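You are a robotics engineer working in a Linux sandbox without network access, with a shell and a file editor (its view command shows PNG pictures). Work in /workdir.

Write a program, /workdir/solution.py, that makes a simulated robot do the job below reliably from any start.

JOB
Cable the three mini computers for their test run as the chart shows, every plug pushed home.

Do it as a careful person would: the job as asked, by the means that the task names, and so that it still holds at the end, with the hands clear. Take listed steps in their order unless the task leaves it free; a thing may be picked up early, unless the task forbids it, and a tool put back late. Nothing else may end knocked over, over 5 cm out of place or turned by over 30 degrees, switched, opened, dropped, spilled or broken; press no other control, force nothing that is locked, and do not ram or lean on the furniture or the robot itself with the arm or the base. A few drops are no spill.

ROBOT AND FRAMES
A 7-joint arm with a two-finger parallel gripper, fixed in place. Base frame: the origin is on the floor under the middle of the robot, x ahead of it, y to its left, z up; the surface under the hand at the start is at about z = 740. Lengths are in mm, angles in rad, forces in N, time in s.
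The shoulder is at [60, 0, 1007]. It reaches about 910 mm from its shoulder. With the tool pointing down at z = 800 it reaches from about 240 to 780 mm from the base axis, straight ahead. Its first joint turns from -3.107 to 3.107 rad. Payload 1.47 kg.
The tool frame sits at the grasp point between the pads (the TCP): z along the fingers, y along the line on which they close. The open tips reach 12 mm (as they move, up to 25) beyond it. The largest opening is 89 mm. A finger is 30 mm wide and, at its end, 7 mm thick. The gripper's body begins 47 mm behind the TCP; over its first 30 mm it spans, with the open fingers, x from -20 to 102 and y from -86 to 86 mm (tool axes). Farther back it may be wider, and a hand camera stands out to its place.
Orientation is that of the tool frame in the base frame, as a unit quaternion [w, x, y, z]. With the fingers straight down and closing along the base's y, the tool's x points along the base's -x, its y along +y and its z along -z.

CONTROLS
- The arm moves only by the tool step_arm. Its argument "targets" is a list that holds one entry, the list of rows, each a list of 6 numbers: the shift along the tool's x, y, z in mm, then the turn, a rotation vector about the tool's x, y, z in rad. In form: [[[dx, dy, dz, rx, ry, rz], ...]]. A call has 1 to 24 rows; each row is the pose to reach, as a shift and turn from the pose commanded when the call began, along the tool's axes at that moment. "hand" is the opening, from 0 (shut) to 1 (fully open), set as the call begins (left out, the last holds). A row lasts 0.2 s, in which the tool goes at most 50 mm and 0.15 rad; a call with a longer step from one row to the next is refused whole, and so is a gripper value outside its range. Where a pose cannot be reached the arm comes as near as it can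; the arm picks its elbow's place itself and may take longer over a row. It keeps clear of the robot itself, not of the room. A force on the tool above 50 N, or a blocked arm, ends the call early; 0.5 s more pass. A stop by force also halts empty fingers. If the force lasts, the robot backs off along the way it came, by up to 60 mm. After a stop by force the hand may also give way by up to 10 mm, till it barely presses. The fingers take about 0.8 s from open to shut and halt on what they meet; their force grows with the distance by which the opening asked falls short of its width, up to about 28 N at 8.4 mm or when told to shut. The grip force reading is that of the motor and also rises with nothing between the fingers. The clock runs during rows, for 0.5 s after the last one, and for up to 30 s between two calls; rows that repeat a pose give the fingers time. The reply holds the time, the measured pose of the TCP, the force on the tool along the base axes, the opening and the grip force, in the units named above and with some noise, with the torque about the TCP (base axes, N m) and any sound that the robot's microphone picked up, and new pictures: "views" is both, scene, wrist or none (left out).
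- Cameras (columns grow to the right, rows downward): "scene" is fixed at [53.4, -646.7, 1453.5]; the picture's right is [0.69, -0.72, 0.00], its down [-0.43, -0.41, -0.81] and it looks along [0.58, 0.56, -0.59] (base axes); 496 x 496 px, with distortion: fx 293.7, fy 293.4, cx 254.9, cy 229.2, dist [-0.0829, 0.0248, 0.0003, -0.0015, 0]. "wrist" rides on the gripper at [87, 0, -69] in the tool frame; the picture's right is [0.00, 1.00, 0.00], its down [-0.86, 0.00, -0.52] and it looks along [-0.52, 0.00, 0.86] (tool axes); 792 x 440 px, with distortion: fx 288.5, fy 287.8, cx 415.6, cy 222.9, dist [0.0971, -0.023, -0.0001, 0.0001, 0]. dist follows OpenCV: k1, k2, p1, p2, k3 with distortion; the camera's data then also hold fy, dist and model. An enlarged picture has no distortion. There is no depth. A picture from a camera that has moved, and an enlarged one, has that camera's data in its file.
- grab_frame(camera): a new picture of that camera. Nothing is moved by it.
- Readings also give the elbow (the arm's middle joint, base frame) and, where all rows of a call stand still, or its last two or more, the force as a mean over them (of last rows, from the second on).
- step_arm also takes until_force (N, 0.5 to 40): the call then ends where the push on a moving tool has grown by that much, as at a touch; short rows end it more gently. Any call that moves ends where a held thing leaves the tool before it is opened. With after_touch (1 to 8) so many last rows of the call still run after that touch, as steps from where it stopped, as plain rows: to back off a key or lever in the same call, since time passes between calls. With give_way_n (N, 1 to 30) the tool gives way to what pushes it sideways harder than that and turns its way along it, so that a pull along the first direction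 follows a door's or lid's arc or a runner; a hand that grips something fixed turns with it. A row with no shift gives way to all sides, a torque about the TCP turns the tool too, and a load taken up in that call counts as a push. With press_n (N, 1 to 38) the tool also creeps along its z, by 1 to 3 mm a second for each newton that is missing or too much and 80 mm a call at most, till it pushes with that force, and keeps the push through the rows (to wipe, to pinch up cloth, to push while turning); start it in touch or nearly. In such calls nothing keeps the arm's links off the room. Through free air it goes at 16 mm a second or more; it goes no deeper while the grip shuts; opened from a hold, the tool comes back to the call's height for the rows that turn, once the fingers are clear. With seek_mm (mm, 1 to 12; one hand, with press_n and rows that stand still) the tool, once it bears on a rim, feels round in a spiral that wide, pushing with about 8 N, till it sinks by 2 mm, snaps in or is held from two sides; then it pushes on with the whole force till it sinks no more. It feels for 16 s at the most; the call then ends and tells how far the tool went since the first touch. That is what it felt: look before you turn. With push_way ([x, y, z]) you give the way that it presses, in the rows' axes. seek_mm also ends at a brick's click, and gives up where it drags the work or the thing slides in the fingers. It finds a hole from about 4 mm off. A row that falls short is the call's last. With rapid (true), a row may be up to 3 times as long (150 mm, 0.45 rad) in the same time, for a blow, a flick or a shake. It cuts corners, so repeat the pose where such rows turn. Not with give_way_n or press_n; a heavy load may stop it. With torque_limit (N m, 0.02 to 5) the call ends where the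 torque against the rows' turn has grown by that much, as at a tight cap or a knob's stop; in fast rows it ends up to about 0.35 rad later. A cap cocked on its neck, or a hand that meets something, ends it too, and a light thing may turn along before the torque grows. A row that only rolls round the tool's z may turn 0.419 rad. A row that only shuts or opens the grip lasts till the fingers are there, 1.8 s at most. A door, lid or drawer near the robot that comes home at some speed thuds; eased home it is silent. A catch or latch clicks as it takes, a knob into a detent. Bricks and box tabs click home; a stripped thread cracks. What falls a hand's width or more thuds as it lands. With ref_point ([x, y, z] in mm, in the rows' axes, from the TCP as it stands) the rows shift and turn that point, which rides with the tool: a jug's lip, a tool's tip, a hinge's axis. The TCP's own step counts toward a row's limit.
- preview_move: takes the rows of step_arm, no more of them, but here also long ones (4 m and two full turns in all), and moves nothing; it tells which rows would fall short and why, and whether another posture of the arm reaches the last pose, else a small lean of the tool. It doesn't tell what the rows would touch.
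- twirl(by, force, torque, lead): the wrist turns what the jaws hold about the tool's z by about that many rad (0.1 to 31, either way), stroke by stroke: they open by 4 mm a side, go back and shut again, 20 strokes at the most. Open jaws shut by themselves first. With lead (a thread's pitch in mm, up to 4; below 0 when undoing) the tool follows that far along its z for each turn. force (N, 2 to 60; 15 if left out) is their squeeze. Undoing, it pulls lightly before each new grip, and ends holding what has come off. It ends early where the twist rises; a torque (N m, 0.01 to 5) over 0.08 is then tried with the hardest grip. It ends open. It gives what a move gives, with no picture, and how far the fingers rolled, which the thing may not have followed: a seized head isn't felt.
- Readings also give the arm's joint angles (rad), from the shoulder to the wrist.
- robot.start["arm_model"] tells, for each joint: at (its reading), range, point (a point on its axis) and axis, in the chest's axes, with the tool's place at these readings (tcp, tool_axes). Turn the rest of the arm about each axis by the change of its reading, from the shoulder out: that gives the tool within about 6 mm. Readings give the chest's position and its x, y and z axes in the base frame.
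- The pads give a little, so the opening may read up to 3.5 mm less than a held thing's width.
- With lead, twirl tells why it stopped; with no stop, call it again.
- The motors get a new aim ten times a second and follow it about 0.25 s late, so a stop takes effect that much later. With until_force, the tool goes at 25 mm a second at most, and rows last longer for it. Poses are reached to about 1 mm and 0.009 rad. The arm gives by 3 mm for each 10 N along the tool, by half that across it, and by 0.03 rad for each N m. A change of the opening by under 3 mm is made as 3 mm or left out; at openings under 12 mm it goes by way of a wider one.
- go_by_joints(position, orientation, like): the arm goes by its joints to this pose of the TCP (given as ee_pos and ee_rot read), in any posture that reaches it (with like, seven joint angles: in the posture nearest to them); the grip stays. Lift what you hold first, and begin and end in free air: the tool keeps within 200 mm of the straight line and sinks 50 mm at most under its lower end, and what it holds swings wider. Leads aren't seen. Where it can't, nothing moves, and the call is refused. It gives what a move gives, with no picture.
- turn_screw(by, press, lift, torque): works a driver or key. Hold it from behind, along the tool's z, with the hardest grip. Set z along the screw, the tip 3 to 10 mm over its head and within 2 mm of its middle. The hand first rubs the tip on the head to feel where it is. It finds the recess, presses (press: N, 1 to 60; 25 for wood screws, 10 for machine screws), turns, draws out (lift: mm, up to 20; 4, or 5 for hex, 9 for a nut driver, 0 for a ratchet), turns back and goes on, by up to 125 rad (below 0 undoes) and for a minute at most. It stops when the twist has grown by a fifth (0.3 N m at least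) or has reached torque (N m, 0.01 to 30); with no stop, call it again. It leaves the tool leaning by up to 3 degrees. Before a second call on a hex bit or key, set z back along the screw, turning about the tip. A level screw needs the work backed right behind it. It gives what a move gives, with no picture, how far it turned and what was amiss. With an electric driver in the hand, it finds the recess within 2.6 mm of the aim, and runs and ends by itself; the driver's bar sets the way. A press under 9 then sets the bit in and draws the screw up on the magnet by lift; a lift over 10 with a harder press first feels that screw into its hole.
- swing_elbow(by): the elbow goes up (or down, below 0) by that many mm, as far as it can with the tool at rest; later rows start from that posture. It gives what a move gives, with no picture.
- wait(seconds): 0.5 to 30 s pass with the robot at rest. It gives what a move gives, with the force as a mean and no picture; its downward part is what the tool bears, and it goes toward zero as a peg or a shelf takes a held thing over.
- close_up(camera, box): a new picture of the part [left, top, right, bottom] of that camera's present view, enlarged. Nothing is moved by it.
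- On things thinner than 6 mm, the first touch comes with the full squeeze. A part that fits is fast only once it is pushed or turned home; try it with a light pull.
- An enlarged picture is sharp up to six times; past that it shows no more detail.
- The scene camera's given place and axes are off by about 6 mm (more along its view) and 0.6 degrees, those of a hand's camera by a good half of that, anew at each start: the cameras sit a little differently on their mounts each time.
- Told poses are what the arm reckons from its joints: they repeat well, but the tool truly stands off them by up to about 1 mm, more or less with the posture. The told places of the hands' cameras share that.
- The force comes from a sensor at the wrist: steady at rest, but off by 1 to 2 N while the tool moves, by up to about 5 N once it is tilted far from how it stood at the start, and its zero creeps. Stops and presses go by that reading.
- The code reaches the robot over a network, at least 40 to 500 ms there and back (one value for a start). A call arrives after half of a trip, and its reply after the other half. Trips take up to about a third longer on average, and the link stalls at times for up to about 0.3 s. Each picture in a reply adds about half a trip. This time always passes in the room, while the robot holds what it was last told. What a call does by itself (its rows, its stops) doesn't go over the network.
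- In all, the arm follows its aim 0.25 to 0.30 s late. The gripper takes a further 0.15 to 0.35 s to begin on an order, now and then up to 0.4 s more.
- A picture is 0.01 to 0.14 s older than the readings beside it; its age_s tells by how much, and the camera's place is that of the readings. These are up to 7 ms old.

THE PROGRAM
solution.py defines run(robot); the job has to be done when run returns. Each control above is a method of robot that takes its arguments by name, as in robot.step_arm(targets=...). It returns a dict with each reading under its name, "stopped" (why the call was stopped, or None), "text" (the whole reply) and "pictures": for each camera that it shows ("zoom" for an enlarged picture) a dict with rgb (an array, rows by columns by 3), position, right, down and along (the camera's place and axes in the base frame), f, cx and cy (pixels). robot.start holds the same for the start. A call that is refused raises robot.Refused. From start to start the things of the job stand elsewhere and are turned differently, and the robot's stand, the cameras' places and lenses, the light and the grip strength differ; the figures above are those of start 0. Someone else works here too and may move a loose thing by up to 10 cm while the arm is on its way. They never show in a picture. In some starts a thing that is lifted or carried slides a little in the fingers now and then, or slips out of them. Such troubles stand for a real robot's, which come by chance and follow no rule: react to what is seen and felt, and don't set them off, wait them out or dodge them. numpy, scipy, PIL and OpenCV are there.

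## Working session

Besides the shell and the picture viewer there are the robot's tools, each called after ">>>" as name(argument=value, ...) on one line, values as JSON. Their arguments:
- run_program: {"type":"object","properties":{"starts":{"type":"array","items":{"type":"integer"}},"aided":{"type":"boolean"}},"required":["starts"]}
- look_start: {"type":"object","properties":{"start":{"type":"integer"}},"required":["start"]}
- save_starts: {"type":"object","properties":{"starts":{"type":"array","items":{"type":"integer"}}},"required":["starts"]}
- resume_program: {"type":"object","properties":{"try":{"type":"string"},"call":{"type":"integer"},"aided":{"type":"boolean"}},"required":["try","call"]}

Start 0 reads:
clock: 0.0
ee_pos: [368.0, 132.6, 1084.6]
ee_rot: [-0.001, -0.001, 1.0, 0.0]
force: [0.0, 0.0, 0.0]
torque: [0.0, 0.0, 0.0]
opening: 88.8
finger_force: 0.0
joint angles: [1.182, -0.599, -0.555, 2.147, -0.3, 1.524, -2.421]
elbow: [37.0, -129.1, 1273.8]
chest position: [0.1, 0.2, 1007.0]
chest axes: [[1.0, 0.0004, 0.0], [-0.0004, 1.0, 0.0], [0.0, 0.0, 1.0]]
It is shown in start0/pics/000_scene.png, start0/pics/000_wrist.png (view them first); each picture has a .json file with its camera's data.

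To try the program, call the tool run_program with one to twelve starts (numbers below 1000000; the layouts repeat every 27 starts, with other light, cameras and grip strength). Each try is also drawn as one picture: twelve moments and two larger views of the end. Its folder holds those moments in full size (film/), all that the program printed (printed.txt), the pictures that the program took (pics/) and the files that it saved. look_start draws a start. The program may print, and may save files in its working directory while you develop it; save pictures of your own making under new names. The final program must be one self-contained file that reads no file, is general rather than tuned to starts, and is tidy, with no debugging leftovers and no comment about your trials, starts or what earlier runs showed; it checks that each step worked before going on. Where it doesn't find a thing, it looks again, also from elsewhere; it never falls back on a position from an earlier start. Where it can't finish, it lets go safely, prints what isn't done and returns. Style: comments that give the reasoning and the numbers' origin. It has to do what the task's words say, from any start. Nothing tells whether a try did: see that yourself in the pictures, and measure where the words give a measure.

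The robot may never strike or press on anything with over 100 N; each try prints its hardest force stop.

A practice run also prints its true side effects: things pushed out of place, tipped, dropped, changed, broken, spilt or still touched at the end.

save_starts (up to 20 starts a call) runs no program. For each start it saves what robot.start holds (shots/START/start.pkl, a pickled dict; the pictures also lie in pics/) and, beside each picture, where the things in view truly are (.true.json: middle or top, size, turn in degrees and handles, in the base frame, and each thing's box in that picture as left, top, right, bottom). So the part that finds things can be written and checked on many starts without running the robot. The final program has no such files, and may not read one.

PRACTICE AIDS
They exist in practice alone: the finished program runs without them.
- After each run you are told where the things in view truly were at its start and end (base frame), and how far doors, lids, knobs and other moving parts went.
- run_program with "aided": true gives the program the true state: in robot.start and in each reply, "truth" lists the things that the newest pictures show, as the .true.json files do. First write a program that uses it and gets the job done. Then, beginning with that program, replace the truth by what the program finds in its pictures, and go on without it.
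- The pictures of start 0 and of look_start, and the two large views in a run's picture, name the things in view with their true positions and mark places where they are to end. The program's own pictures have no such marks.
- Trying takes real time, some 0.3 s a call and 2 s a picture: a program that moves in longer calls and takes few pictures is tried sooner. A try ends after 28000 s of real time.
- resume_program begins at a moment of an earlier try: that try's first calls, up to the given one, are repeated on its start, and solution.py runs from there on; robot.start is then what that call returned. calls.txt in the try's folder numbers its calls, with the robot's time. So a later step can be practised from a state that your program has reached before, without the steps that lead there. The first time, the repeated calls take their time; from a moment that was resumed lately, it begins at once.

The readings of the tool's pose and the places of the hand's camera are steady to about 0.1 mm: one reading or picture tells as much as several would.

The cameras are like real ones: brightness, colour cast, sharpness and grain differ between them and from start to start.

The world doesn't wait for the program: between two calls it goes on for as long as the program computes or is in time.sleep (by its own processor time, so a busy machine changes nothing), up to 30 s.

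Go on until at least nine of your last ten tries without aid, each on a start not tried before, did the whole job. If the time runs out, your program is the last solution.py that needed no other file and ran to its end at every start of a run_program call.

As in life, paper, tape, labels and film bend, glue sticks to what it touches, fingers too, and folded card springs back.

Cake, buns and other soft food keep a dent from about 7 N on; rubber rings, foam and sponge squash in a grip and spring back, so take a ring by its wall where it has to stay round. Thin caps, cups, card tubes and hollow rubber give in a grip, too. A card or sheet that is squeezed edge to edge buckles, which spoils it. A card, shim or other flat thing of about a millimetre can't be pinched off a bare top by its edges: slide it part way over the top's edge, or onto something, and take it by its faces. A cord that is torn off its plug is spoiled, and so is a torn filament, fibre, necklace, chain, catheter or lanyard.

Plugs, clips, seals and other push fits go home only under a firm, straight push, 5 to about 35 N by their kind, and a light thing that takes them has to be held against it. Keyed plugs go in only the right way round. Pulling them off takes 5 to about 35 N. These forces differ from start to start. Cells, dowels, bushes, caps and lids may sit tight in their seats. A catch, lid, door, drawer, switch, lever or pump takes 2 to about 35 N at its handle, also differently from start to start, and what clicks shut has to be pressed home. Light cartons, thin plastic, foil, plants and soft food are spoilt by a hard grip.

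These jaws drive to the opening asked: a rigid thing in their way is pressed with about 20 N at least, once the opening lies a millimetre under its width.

```bash
cd /workdir; ls -laR . | head -50; cat start0/pics/*.json
```

```text
.:
total 16
drwxr-xr-x  4 agent agent 4096 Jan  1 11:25 .
drwxr-xr-x 22 root  root  4096 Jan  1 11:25 ..
drwxr-xr-x  2 agent agent 4096 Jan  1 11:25 pics
drwxr-xr-x  3 agent agent 4096 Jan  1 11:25 start0

./pics:
total 8
drwxr-xr-x 2 agent agent 4096 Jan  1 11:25 .
drwxr-xr-x 4 agent agent 4096 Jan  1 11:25 ..

./start0:
total 12
drwxr-xr-x 3 agent agent 4096 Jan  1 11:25 .
drwxr-xr-x 4 agent agent 4096 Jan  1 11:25 ..
drwxr-xr-x 2 agent agent 4096 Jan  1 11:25 pics

./start0/pics:
total 896
drwxr-xr-x 2 agent agent   4096 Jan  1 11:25 .
drwxr-xr-x 3 agent agent   4096 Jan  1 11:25 ..
-rw-r--r-- 1 agent agent    275 Jan  1  1970 000_scene.json
-rw-r--r-- 1 agent agent 394023 Jan  1  1970 000_scene.png
-rw-r--r-- 1 agent agent    273 Jan  1  1970 000_wrist.json
-rw-r--r-- 1 agent agent 501842 Jan  1  1970 000_wrist.png
{"position": [53.4, -646.7, 1453.5], "right": [0.6909, -0.7229, 0.0], "down": [-0.4253, -0.4065, -0.8086], "along": [0.5846, 0.5587, -0.5883], "f": 293.7, "cx": 254.9, "cy": 229.2, "fy": 293.4, "dist": [-0.0829, 0.0248, 0.0003, -0.0015, 0], "model": "radial", "age_s": 0.127}{"position": [281.8, 133.6, 1153.1], "right": [-0.0023, 1.0, -0.0022], "down": [0.8569, 0.0031, 0.5154], "along": [0.5154, -0.0007, -0.8569], "f": 288.5, "cx": 415.6, "cy": 222.9, "fy": 287.8, "dist": [0.0971, -0.023, -0.0001, 0.0001, 0], "model": "radial", "age_s": 0.017}
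```

View /workdir/start0/pics/000_scene.png

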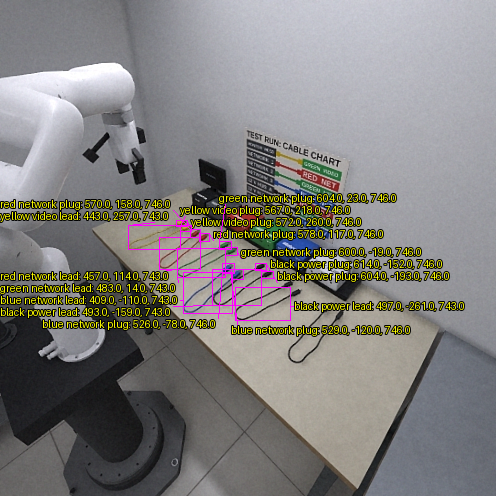

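View /workdir/start0/pics/000_wrist.png

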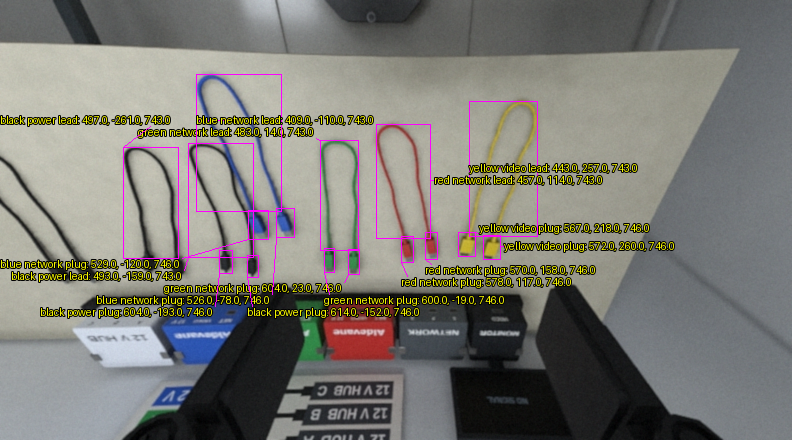

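>>> save_starts(starts=[0,1,2,3,4,5,6,7,8,9,10,11,12,13,14,15,16,17,18,19])

```text
shots/0: start.pkl, pics/000_scene.true.json, pics/000_wrist.true.json
shots/1: start.pkl, pics/000_scene.true.json, pics/000_wrist.true.json
shots/2: start.pkl, pics/000_scene.true.json, pics/000_wrist.true.json
shots/3: start.pkl, pics/000_scene.true.json, pics/000_wrist.true.json
shots/4: start.pkl, pics/000_scene.true.json, pics/000_wrist.true.json
shots/5: start.pkl, pics/000_scene.true.json, pics/000_wrist.true.json
shots/6: start.pkl, pics/000_scene.true.json, pics/000_wrist.true.json
shots/7: start.pkl, pics/000_scene.true.json, pics/000_wrist.true.json
shots/8: start.pkl, pics/000_scene.true.json, pics/000_wrist.true.json
shots/9: start.pkl, pics/000_scene.true.json, pics/000_wrist.true.json
shots/10: start.pkl, pics/000_scene.true.json, pics/000_wrist.true.json
shots/11: start.pkl, pics/000_scene.true.json, pics/000_wrist.true.json
shots/12: start.pkl, pics/000_scene.true.json, pics/000_wrist.true.json
shots/13: start.pkl, pics/000_scene.true.json, pics/000_wrist.true.json
shots/14: start.pkl, pics/000_scene.true.json, pics/000_wrist.true.json
shots/15: start.pkl, pics/000_scene.true.json, pics/000_wrist.true.json
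shots/16: start.pkl, pics/000_scene.true.json, pics/000_wrist.true.json
shots/17: start.pkl, pics/000_scene.true.json, pics/000_wrist.true.json
shots/18: start.pkl, pics/000_scene.true.json, pics/000_wrist.true.json
shots/19: start.pkl, pics/000_scene.true.json, pics/000_wrist.true.json
```

>>> look_start(start=1)

```text
clock: 0.0
ee_pos: [376.3, 166.9, 1102.5]
ee_rot: [0.001, -0.003, 1.0, 0.0]
force: [0.0, 0.0, 0.0]
torque: [0.0, 0.0, 0.0]
opening: 89.0
finger_force: 0.1
joint angles: [1.159, -0.476, -0.504, 2.039, -0.225, 1.527, -2.435]
elbow: [46.2, -95.9, 1288.1]
chest position: [0.0, 0.1, 1007.2]
chest axes: [[1.0, 0.0004, 0.0], [-0.0004, 1.0, 0.0], [0.0, 0.0, 1.0]]
pictures: runs/002_start1/pics/000_scene.png, runs/002_start1/pics/000_wrist.png
```

```bash
cd /workdir; ls -R shots/0; cat shots/0/pics/000_scene.true.json; echo; cat shots/0/pics/000_wrist.true.json; python3 -c "
import pickle
d=pickle.load(open('shots/0/start.pkl','rb'))
for k,v in d.items():
    if k=='pictures':
        for c,p in v.items(): print(c,{a:(b if a!='rgb' else b.shape) for a,b in p.items()})
    else: print(k,v)
"; nproc; free -g; python3 -V; pip list 2>/dev/null
```

```text
shots/0:
pics
start.pkl

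shots/0/pics:
000_scene.json
000_scene.png
000_scene.true.json
000_wrist.json
000_wrist.png
000_wrist.true.json
{"time_s": 0.0, "things": [{"name": "yellow video lead", "centre": [443.0, 257.0, 743.0], "corners": [[350.0, 256.0, 742.0], [545.0, 221.0, 746.0], [551.0, 263.0, 746.0], [357.0, 285.0, 742.0]], "top_z": 746.0, "box": [128, 225, 180, 249]}, {"name": "yellow video plug", "centre": [572.0, 260.0, 746.0], "size": [21.0, 12.0, 48.0], "yaw": -98.0, "tilt": 90, "foot_top_z": [740.0, 752.0], "box": [176, 220, 187, 226]}, {"name": "yellow video plug", "centre": [567.0, 218.0, 746.0], "size": [21.0, 12.0, 48.0], "yaw": -98.0, "tilt": 90, "foot_top_z": [740.0, 752.0], "box": [180, 225, 191, 231]}, {"name": "red network lead", "centre": [457.0, 114.0, 743.0], "corners": [[378.0, 111.0, 742.0], [385.0, 80.0, 742.0], [555.0, 112.0, 746.0], [546.0, 153.0, 746.0]], "top_z": 746.0, "box": [159, 237, 200, 269]}, {"name": "red network plug", "centre": [570.0, 158.0, 746.0], "size": [15.0, 13.0, 52.0], "yaw": -79.0, "tilt": 90, "foot_top_z": [740.0, 753.0], "box": [190, 229, 200, 237]}, {"name": "red network plug", "centre": [578.0, 117.0, 746.0], "size": [15.0, 13.0, 52.0], "yaw": -79.0, "tilt": 90, "foot_top_z": [740.0, 753.0], "box": [199, 233, 209, 241]}, {"name": "green network lead", "centre": [483.0, 14.0, 743.0], "corners": [[403.0, 2.0, 742.0], [576.0, -17.0, 746.0], [580.0, 25.0, 746.0], [403.0, 38.0, 742.0]], "top_z": 746.0, "box": [177, 248, 225, 277]}, {"name": "green network plug", "centre": [604.0, 23.0, 746.0], "size": [15.0, 13.0, 52.0], "yaw": -96.0, "tilt": 90, "foot_top_z": [740.0, 753.0], "box": [219, 241, 231, 249]}, {"name": "green network plug", "centre": [600.0, -19.0, 746.0], "size": [15.0, 13.0, 52.0], "yaw": -96.0, "tilt": 90, "foot_top_z": [740.0, 753.0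], "box": [225, 247, 237, 255]}, {"name": "blue network lead", "centre": [409.0, -110.0, 743.0], "corners": [[325.0, -107.0, 742.0], [333.0, -136.0, 742.0], [505.0, -122.0, 746.0], [502.0, -80.0, 746.0]], "top_z": 746.0, "box": [183, 272, 232, 313]}, {"name": "blue network plug", "centre": [526.0, -78.0, 746.0], "size": [15.0, 13.0, 52.0], "yaw": -85.0, "tilt": 90, "foot_top_z": [740.0, 753.0], "box": [222, 263, 234, 273]}, {"name": "blue network plug", "centre": [529.0, -120.0, 746.0], "size": [15.0, 13.0, 52.0], "yaw": -85.0, "tilt": 90, "foot_top_z": [740.0, 753.0], "box": [231, 269, 243, 279]}, {"name": "black power lead", "centre": [493.0, -159.0, 743.0], "corners": [[409.0, -175.0, 742.0], [582.0, -188.0, 746.0], [592.0, -147.0, 746.0], [414.0, -139.0, 742.0]], "top_z": 746.0, "box": [212, 269, 261, 305]}, {"name": "black power plug", "centre": [614.0, -152.0, 746.0], "size": [12.0, 12.0, 48.0], "yaw": -103.0, "tilt": 90, "foot_top_z": [740.0, 752.0], "box": [255, 263, 266, 270]}, {"name": "black power plug", "centre": [604.0, -193.0, 746.0], "size": [12.0, 12.0, 48.0], "yaw": -103.0, "tilt": 90, "foot_top_z": [740.0, 752.0], "box": [261, 271, 273, 278]}, {"name": "black power lead", "centre": [497.0, -261.0, 743.0], "corners": [[416.0, -258.0, 742.0], [583.0, -307.0, 746.0], [594.0, -266.0, 746.0], [425.0, -227.0, 742.0]], "top_z": 746.0, "box": [235, 287, 290, 320]}]}
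{"time_s": 0.0, "things": [{"name": "yellow video lead", "centre": [443.0, 257.0, 743.0], "corners": [[350.0, 256.0, 742.0], [545.0, 221.0, 746.0], [551.0, 263.0, 746.0], [357.0, 285.0, 742.0]], "top_z": 746.0, "box": [469, 101, 537, 236]}, {"name": "yellow video plug", "centre": [572.0, 260.0, 746.0], "size": [21.0, 12.0, 48.0], "yaw": -98.0, "tilt": 90, "foot_top_z": [740.0, 752.0], "box": [483, 235, 500, 259]}, {"name": "yellow video plug", "centre": [567.0, 218.0, 746.0], "size": [21.0, 12.0, 48.0], "yaw": -98.0, "tilt": 90, "foot_top_z": [740.0, 752.0], "box": [458, 232, 475, 256]}, {"name": "red network lead", "centre": [457.0, 114.0, 743.0], "corners": [[378.0, 111.0, 742.0], [385.0, 80.0, 742.0], [555.0, 112.0, 746.0], [546.0, 153.0, 746.0]], "top_z": 746.0, "box": [376, 124, 430, 238]}, {"name": "red network plug", "centre": [570.0, 158.0, 746.0], "size": [15.0, 13.0, 52.0], "yaw": -79.0, "tilt": 90, "foot_top_z": [740.0, 753.0], "box": [425, 232, 437, 259]}, {"name": "red network plug", "centre": [578.0, 117.0, 746.0], "size": [15.0, 13.0, 52.0], "yaw": -79.0, "tilt": 90, "foot_top_z": [740.0, 753.0], "box": [401, 236, 413, 262]}, {"name": "green network lead", "centre": [483.0, 14.0, 743.0], "corners": [[403.0, 2.0, 742.0], [576.0, -17.0, 746.0], [580.0, 25.0, 746.0], [403.0, 38.0, 742.0]], "top_z": 746.0, "box": [320, 140, 358, 250]}, {"name": "green network plug", "centre": [604.0, 23.0, 746.0], "size": [15.0, 13.0, 52.0], "yaw": -96.0, "tilt": 90, "foot_top_z": [740.0, 753.0], "box": [348, 249, 359, 274]}, {"name": "green network plug", "centre": [600.0, -19.0, 746.0], "size": [15.0, 13.0, 52.0], "yaw": -96.0, "tilt": 90, "foot_top_z": [740.0, 753.0], "box": [324, 248, 334, 272]}, {"name": "blue network lead", "centre": [409.0, -110.0, 743.0], "corners": [[325.0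, -107.0, 742.0], [333.0, -136.0, 742.0], [505.0, -122.0, 746.0], [502.0, -80.0, 746.0]], "top_z": 746.0, "box": [196, 74, 281, 211]}, {"name": "blue network plug", "centre": [526.0, -78.0, 746.0], "size": [15.0, 13.0, 52.0], "yaw": -85.0, "tilt": 90, "foot_top_z": [740.0, 753.0], "box": [276, 208, 294, 237]}, {"name": "blue network plug", "centre": [529.0, -120.0, 746.0], "size": [15.0, 13.0, 52.0], "yaw": -85.0, "tilt": 90, "foot_top_z": [740.0, 753.0], "box": [248, 210, 268, 239]}, {"name": "black power lead", "centre": [493.0, -159.0, 743.0], "corners": [[409.0, -175.0, 742.0], [582.0, -188.0, 746.0], [592.0, -147.0, 746.0], [414.0, -139.0, 742.0]], "top_z": 746.0, "box": [188, 143, 253, 257]}, {"name": "black power plug", "centre": [614.0, -152.0, 746.0], "size": [12.0, 12.0, 48.0], "yaw": -103.0, "tilt": 90, "foot_top_z": [740.0, 752.0], "box": [247, 255, 258, 277]}, {"name": "black power plug", "centre": [604.0, -193.0, 746.0], "size": [12.0, 12.0, 48.0], "yaw": -103.0, "tilt": 90, "foot_top_z": [740.0, 752.0], "box": [219, 250, 232, 273]}, {"name": "black power lead", "centre": [497.0, -261.0, 743.0], "corners": [[416.0, -258.0, 742.0], [583.0, -307.0, 746.0], [594.0, -266.0, 746.0], [425.0, -227.0, 742.0]], "top_z": 746.0, "box": [123, 147, 178, 258]}]}stopped None
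text clock: 0.0
ee_pos: [368.0, 132.6, 1084.6]
ee_rot: [-0.001, -0.001, 1.0, 0.0]
force: [0.0, 0.0, 0.0]
torque: [0.0, 0.0, 0.0]
opening: 88.8
finger_force: 0.0
joint angles: [1.182, -0.599, -0.555, 2.147, -0.3, 1.524, -2.421]
elbow: [37.0, -129.1, 1273.8]
chest position: [0.1, 0.2, 1007.0]
chest axes: [[1.0, 0.0004, 0.0], [-0.0004, 1.0, 0.0], [0.0, 0.0, 1.0]]
clock 0.0
ee_pos [368.0, 132.6, 1084.6]
ee_rot [-0.001, -0.001, 1.0, 0.0]
force [0.0, 0.0, 0.0]
torque [0.0, 0.0, 0.0]
opening 88.8
finger_force 0.0
joint angles [1.182, -0.599, -0.555, 2.147, -0.3, 1.524, -2.421]
elbow [37.0, -129.1, 1273.8]
chest position [0.1, 0.2, 1007.0]
chest axes [[1.0, 0.0004, 0.0], [-0.0004, 1.0, 0.0], [0.0, 0.0, 1.0]]
scene {'position': array([  53.4, -646.7, 1453.5]), 'right': array([ 0.6909, -0.7229,  0.    ]), 'down': array([-0.4253, -0.4065, -0.8086]), 'along': array([ 0.5846,  0.5587, -0.5883]), 'f': 293.7, 'cx': 254.9, 'cy': 229.2, 'fy': 293.4, 'dist': array([-0.0829,  0.0248,  0.0003, -0.0015,  0.    ]), 'model': 'radial', 'age_s': 0.127, 'rgb': (496, 496, 3)}
wrist {'position': array([ 281.8,  133.6, 1153.1]), 'right': array([-0.0023,  1.    , -0.0022]), 'down': array([0.8569, 0.0031, 0.5154]), 'along': array([ 5.154e-01, -7.000e-04, -8.569e-01]), 'f': 288.5, 'cx': 415.6, 'cy': 222.9, 'fy': 287.8, 'dist': array([ 0.0971, -0.023 , -0.0001,  0.0001,  0.    ]), 'model': 'radial', 'age_s': 0.017, 'rgb': (440, 792, 3)}
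arm_model {'at': [1.18106, -0.59795, -0.55484, 2.14641, -0.30107, 1.5235, -2.42042], 'range': [[-3.05433, 3.05433], [-2.02458, 2.05949], [-3.05433, 3.05433], [-0.05236, 3.15905], [-3.05433, 3.05433], [-1.65806, 3.10669], [-3.05433, 3.05433]], 'point': [[60.0, 0.0, 0.0], [60.0, 0.0, 0.0], [-2.7, -152.6, 242.2], [36.9, -129.0, 267.3], [311.4, 82.4, 324.6], [311.4, 82.4, 324.6], [368.3, 132.6, 227.5]], 'axis': [[0.0, 0.0, 1.0], [-0.925, 0.38, 0.0], [-0.2139, -0.5208, 0.8265], [-0.6208, 0.7257, 0.2966], [0.7491, 0.6607, -0.0484], [-0.6614, 0.75, 0.0005], [-0.0011, -0.0004, -1.0]], 'slides': [False, False, False, False, False, False, False], 'tcp': [368.1, 132.6, 77.7], 'tool_axes': [[-1.0, -0.0014, 0.0011], [-0.0014, 1.0, -0.0004], [-0.0011, -0.0004, -1.0]]}
2
               total        used        free      shared  buff/cache   available
Mem:               3           0           3           0           0           3
Swap:              0           0           0
Python 3.13.15
```

View /workdir/shots/0/pics/000_scene.png

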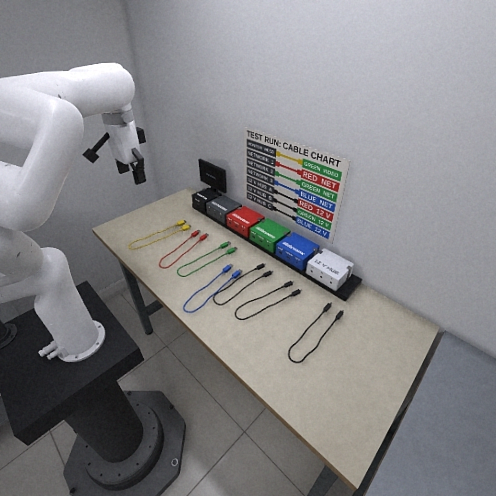

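View /workdir/shots/0/pics/000_wrist.png

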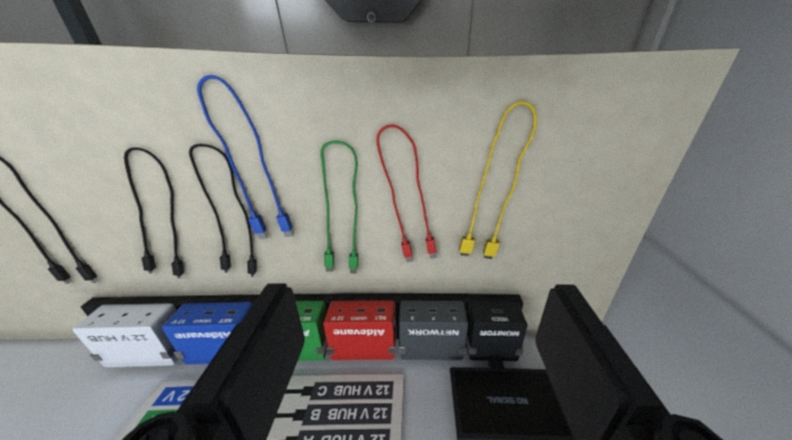

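```bash
cd /workdir; mkdir -p my; python3 -c "
import cv2, numpy as np
ims=[cv2.imread(f'shots/{i}/pics/000_scene.png')[90:390,100:400] for i in range(20)]
ims=[cv2.resize(i,None,fx=1.6,fy=1.6,interpolation=cv2.INTER_CUBIC) for i in ims]
for k in range(2):
    sub=ims[k*10:k*10+9]
    cv2.imwrite(f'my/scene_m{k}.png',np.vstack([np.hstack(sub[r*3:r*3+3]) for r in range(3)]))
ims=[cv2.imread(f'shots/{i}/pics/000_wrist.png') for i in range(20)]
for k in range(3):
    sub=ims[k*6+1:k*6+7]
    cv2.imwrite(f'my/wrist_m{k}.png',np.vstack([np.hstack(sub[r*2:r*2+2]) for r in range(3)]))
"
```

```text
(no output)
```

View /workdir/my/scene_m0.png

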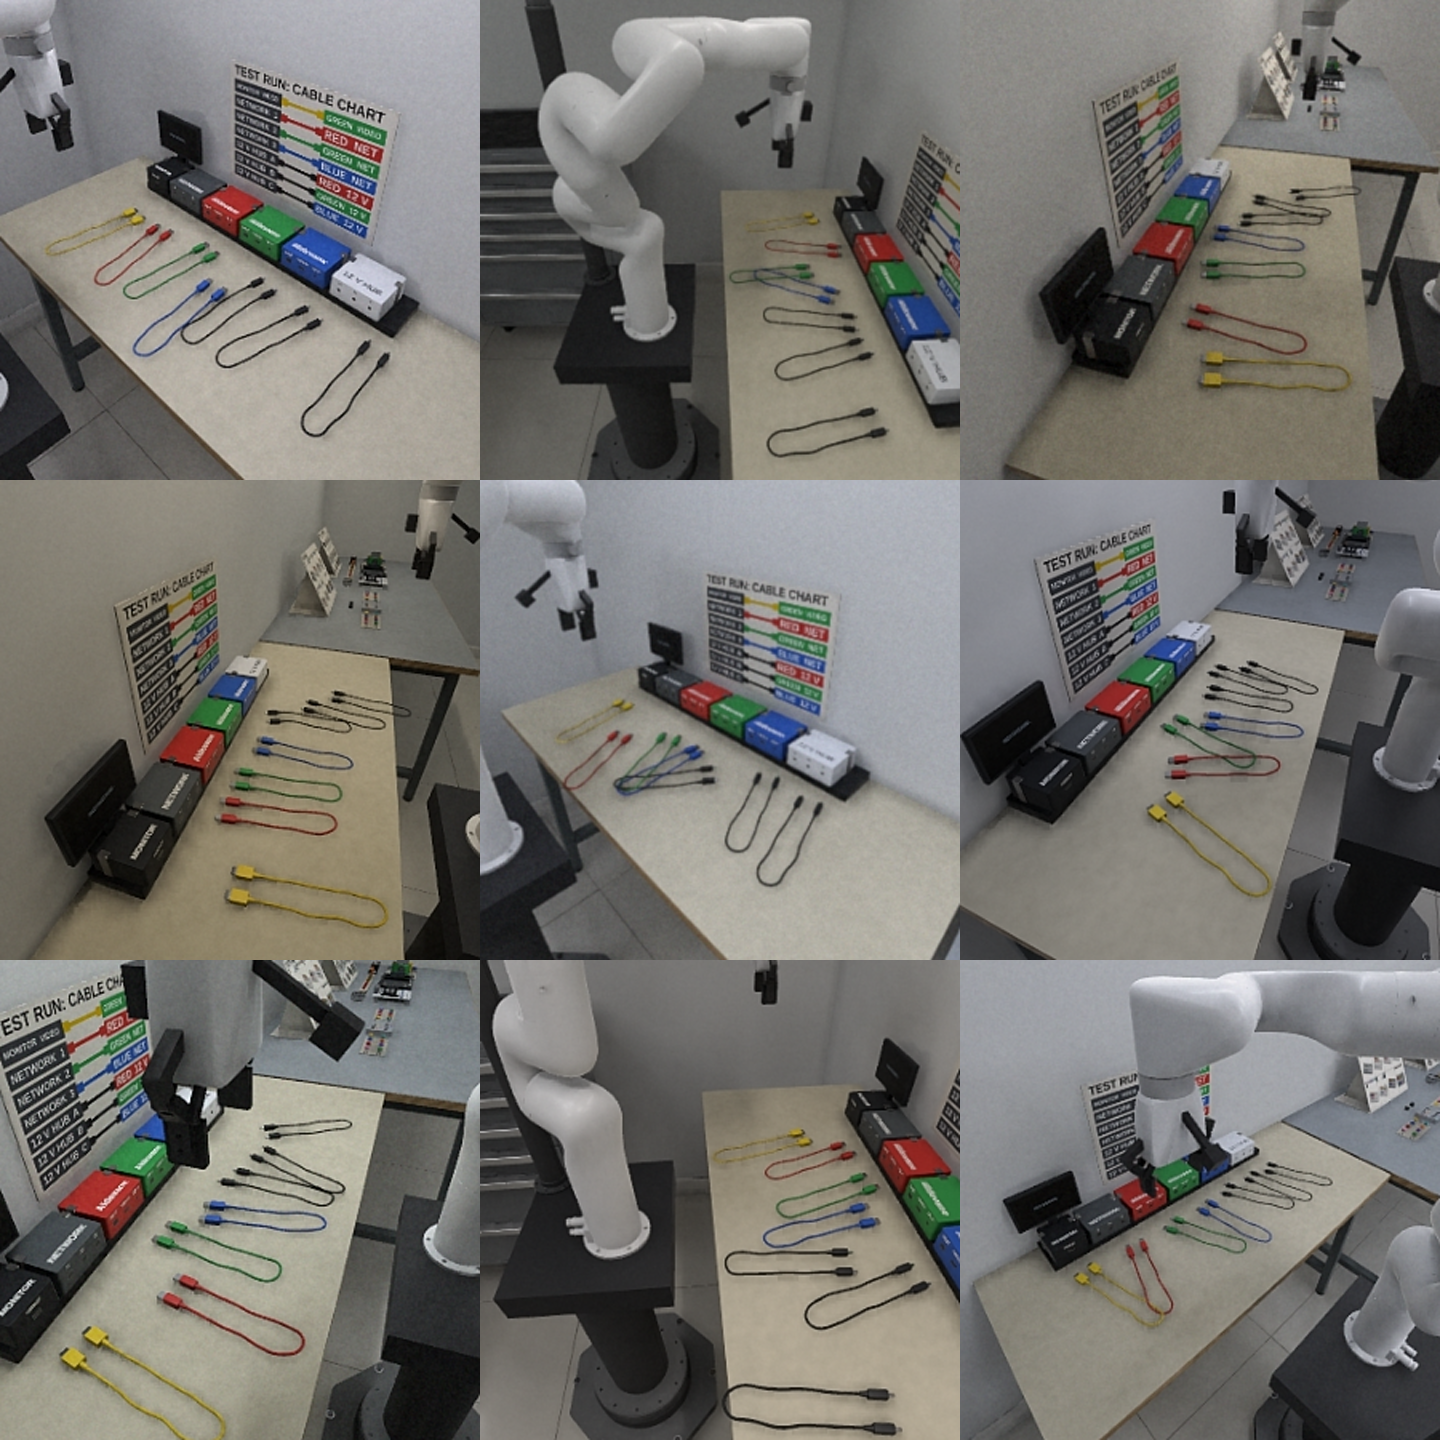

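View /workdir/my/wrist_m0.png

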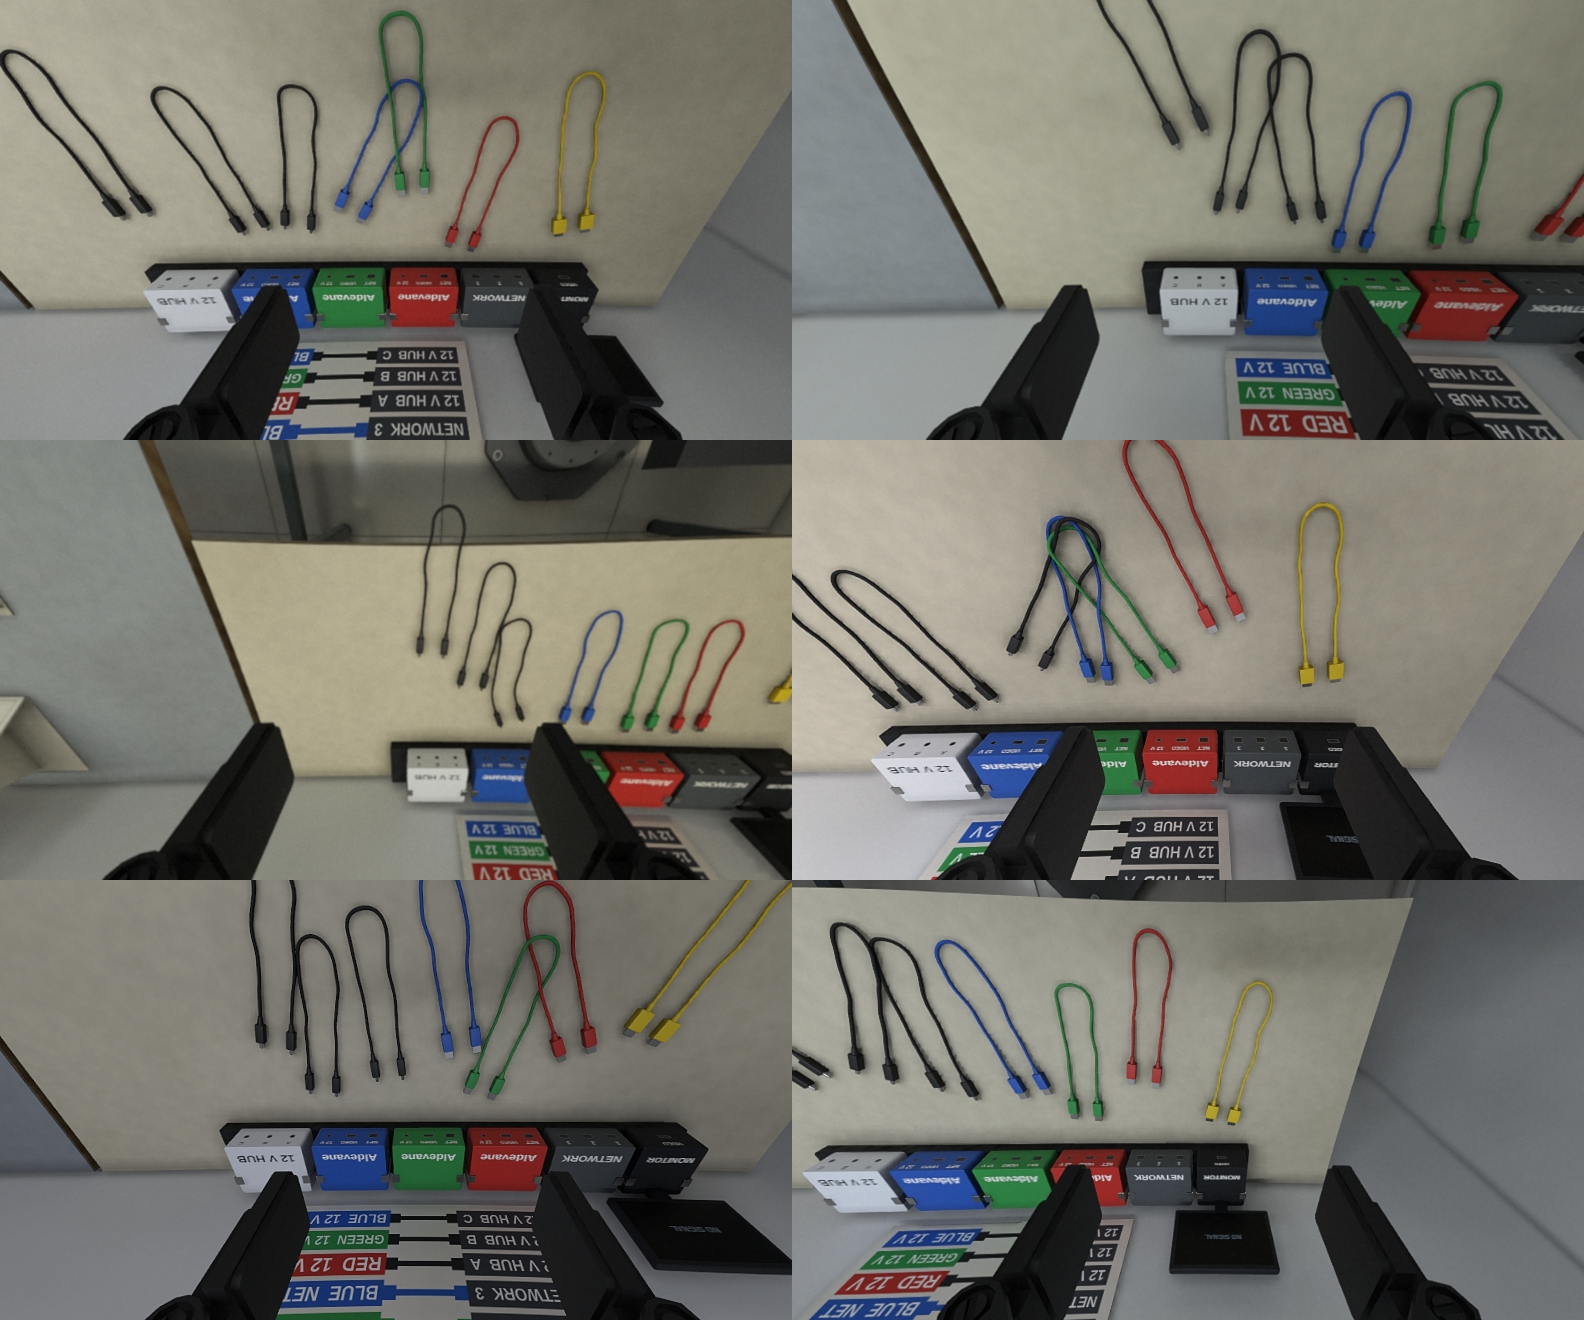

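>>> save_starts(starts=[20,21,22,23,24,25,26,27,28,29,30,31,32,33,34,35,36,37,38,39])

```text
shots/20: start.pkl, pics/000_scene.true.json, pics/000_wrist.true.json
shots/21: start.pkl, pics/000_scene.true.json, pics/000_wrist.true.json
shots/22: start.pkl, pics/000_scene.true.json, pics/000_wrist.true.json
shots/23: start.pkl, pics/000_scene.true.json, pics/000_wrist.true.json
shots/24: start.pkl, pics/000_scene.true.json, pics/000_wrist.true.json
shots/25: start.pkl, pics/000_scene.true.json, pics/000_wrist.true.json
shots/26: start.pkl, pics/000_scene.true.json, pics/000_wrist.true.json
shots/27: start.pkl, pics/000_scene.true.json, pics/000_wrist.true.json
shots/28: start.pkl, pics/000_scene.true.json, pics/000_wrist.true.json
shots/29: start.pkl, pics/000_scene.true.json, pics/000_wrist.true.json
shots/30: start.pkl, pics/000_scene.true.json, pics/000_wrist.true.json
shots/31: start.pkl, pics/000_scene.true.json, pics/000_wrist.true.json
shots/32: start.pkl, pics/000_scene.true.json, pics/000_wrist.true.json
shots/33: start.pkl, pics/000_scene.true.json, pics/000_wrist.true.json
shots/34: start.pkl, pics/000_scene.true.json, pics/000_wrist.true.json
shots/35: start.pkl, pics/000_scene.true.json, pics/000_wrist.true.json
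shots/36: start.pkl, pics/000_scene.true.json, pics/000_wrist.true.json
shots/37: start.pkl, pics/000_scene.true.json, pics/000_wrist.true.json
shots/38: start.pkl, pics/000_scene.true.json, pics/000_wrist.true.json
shots/39: start.pkl, pics/000_scene.true.json, pics/000_wrist.true.json
```

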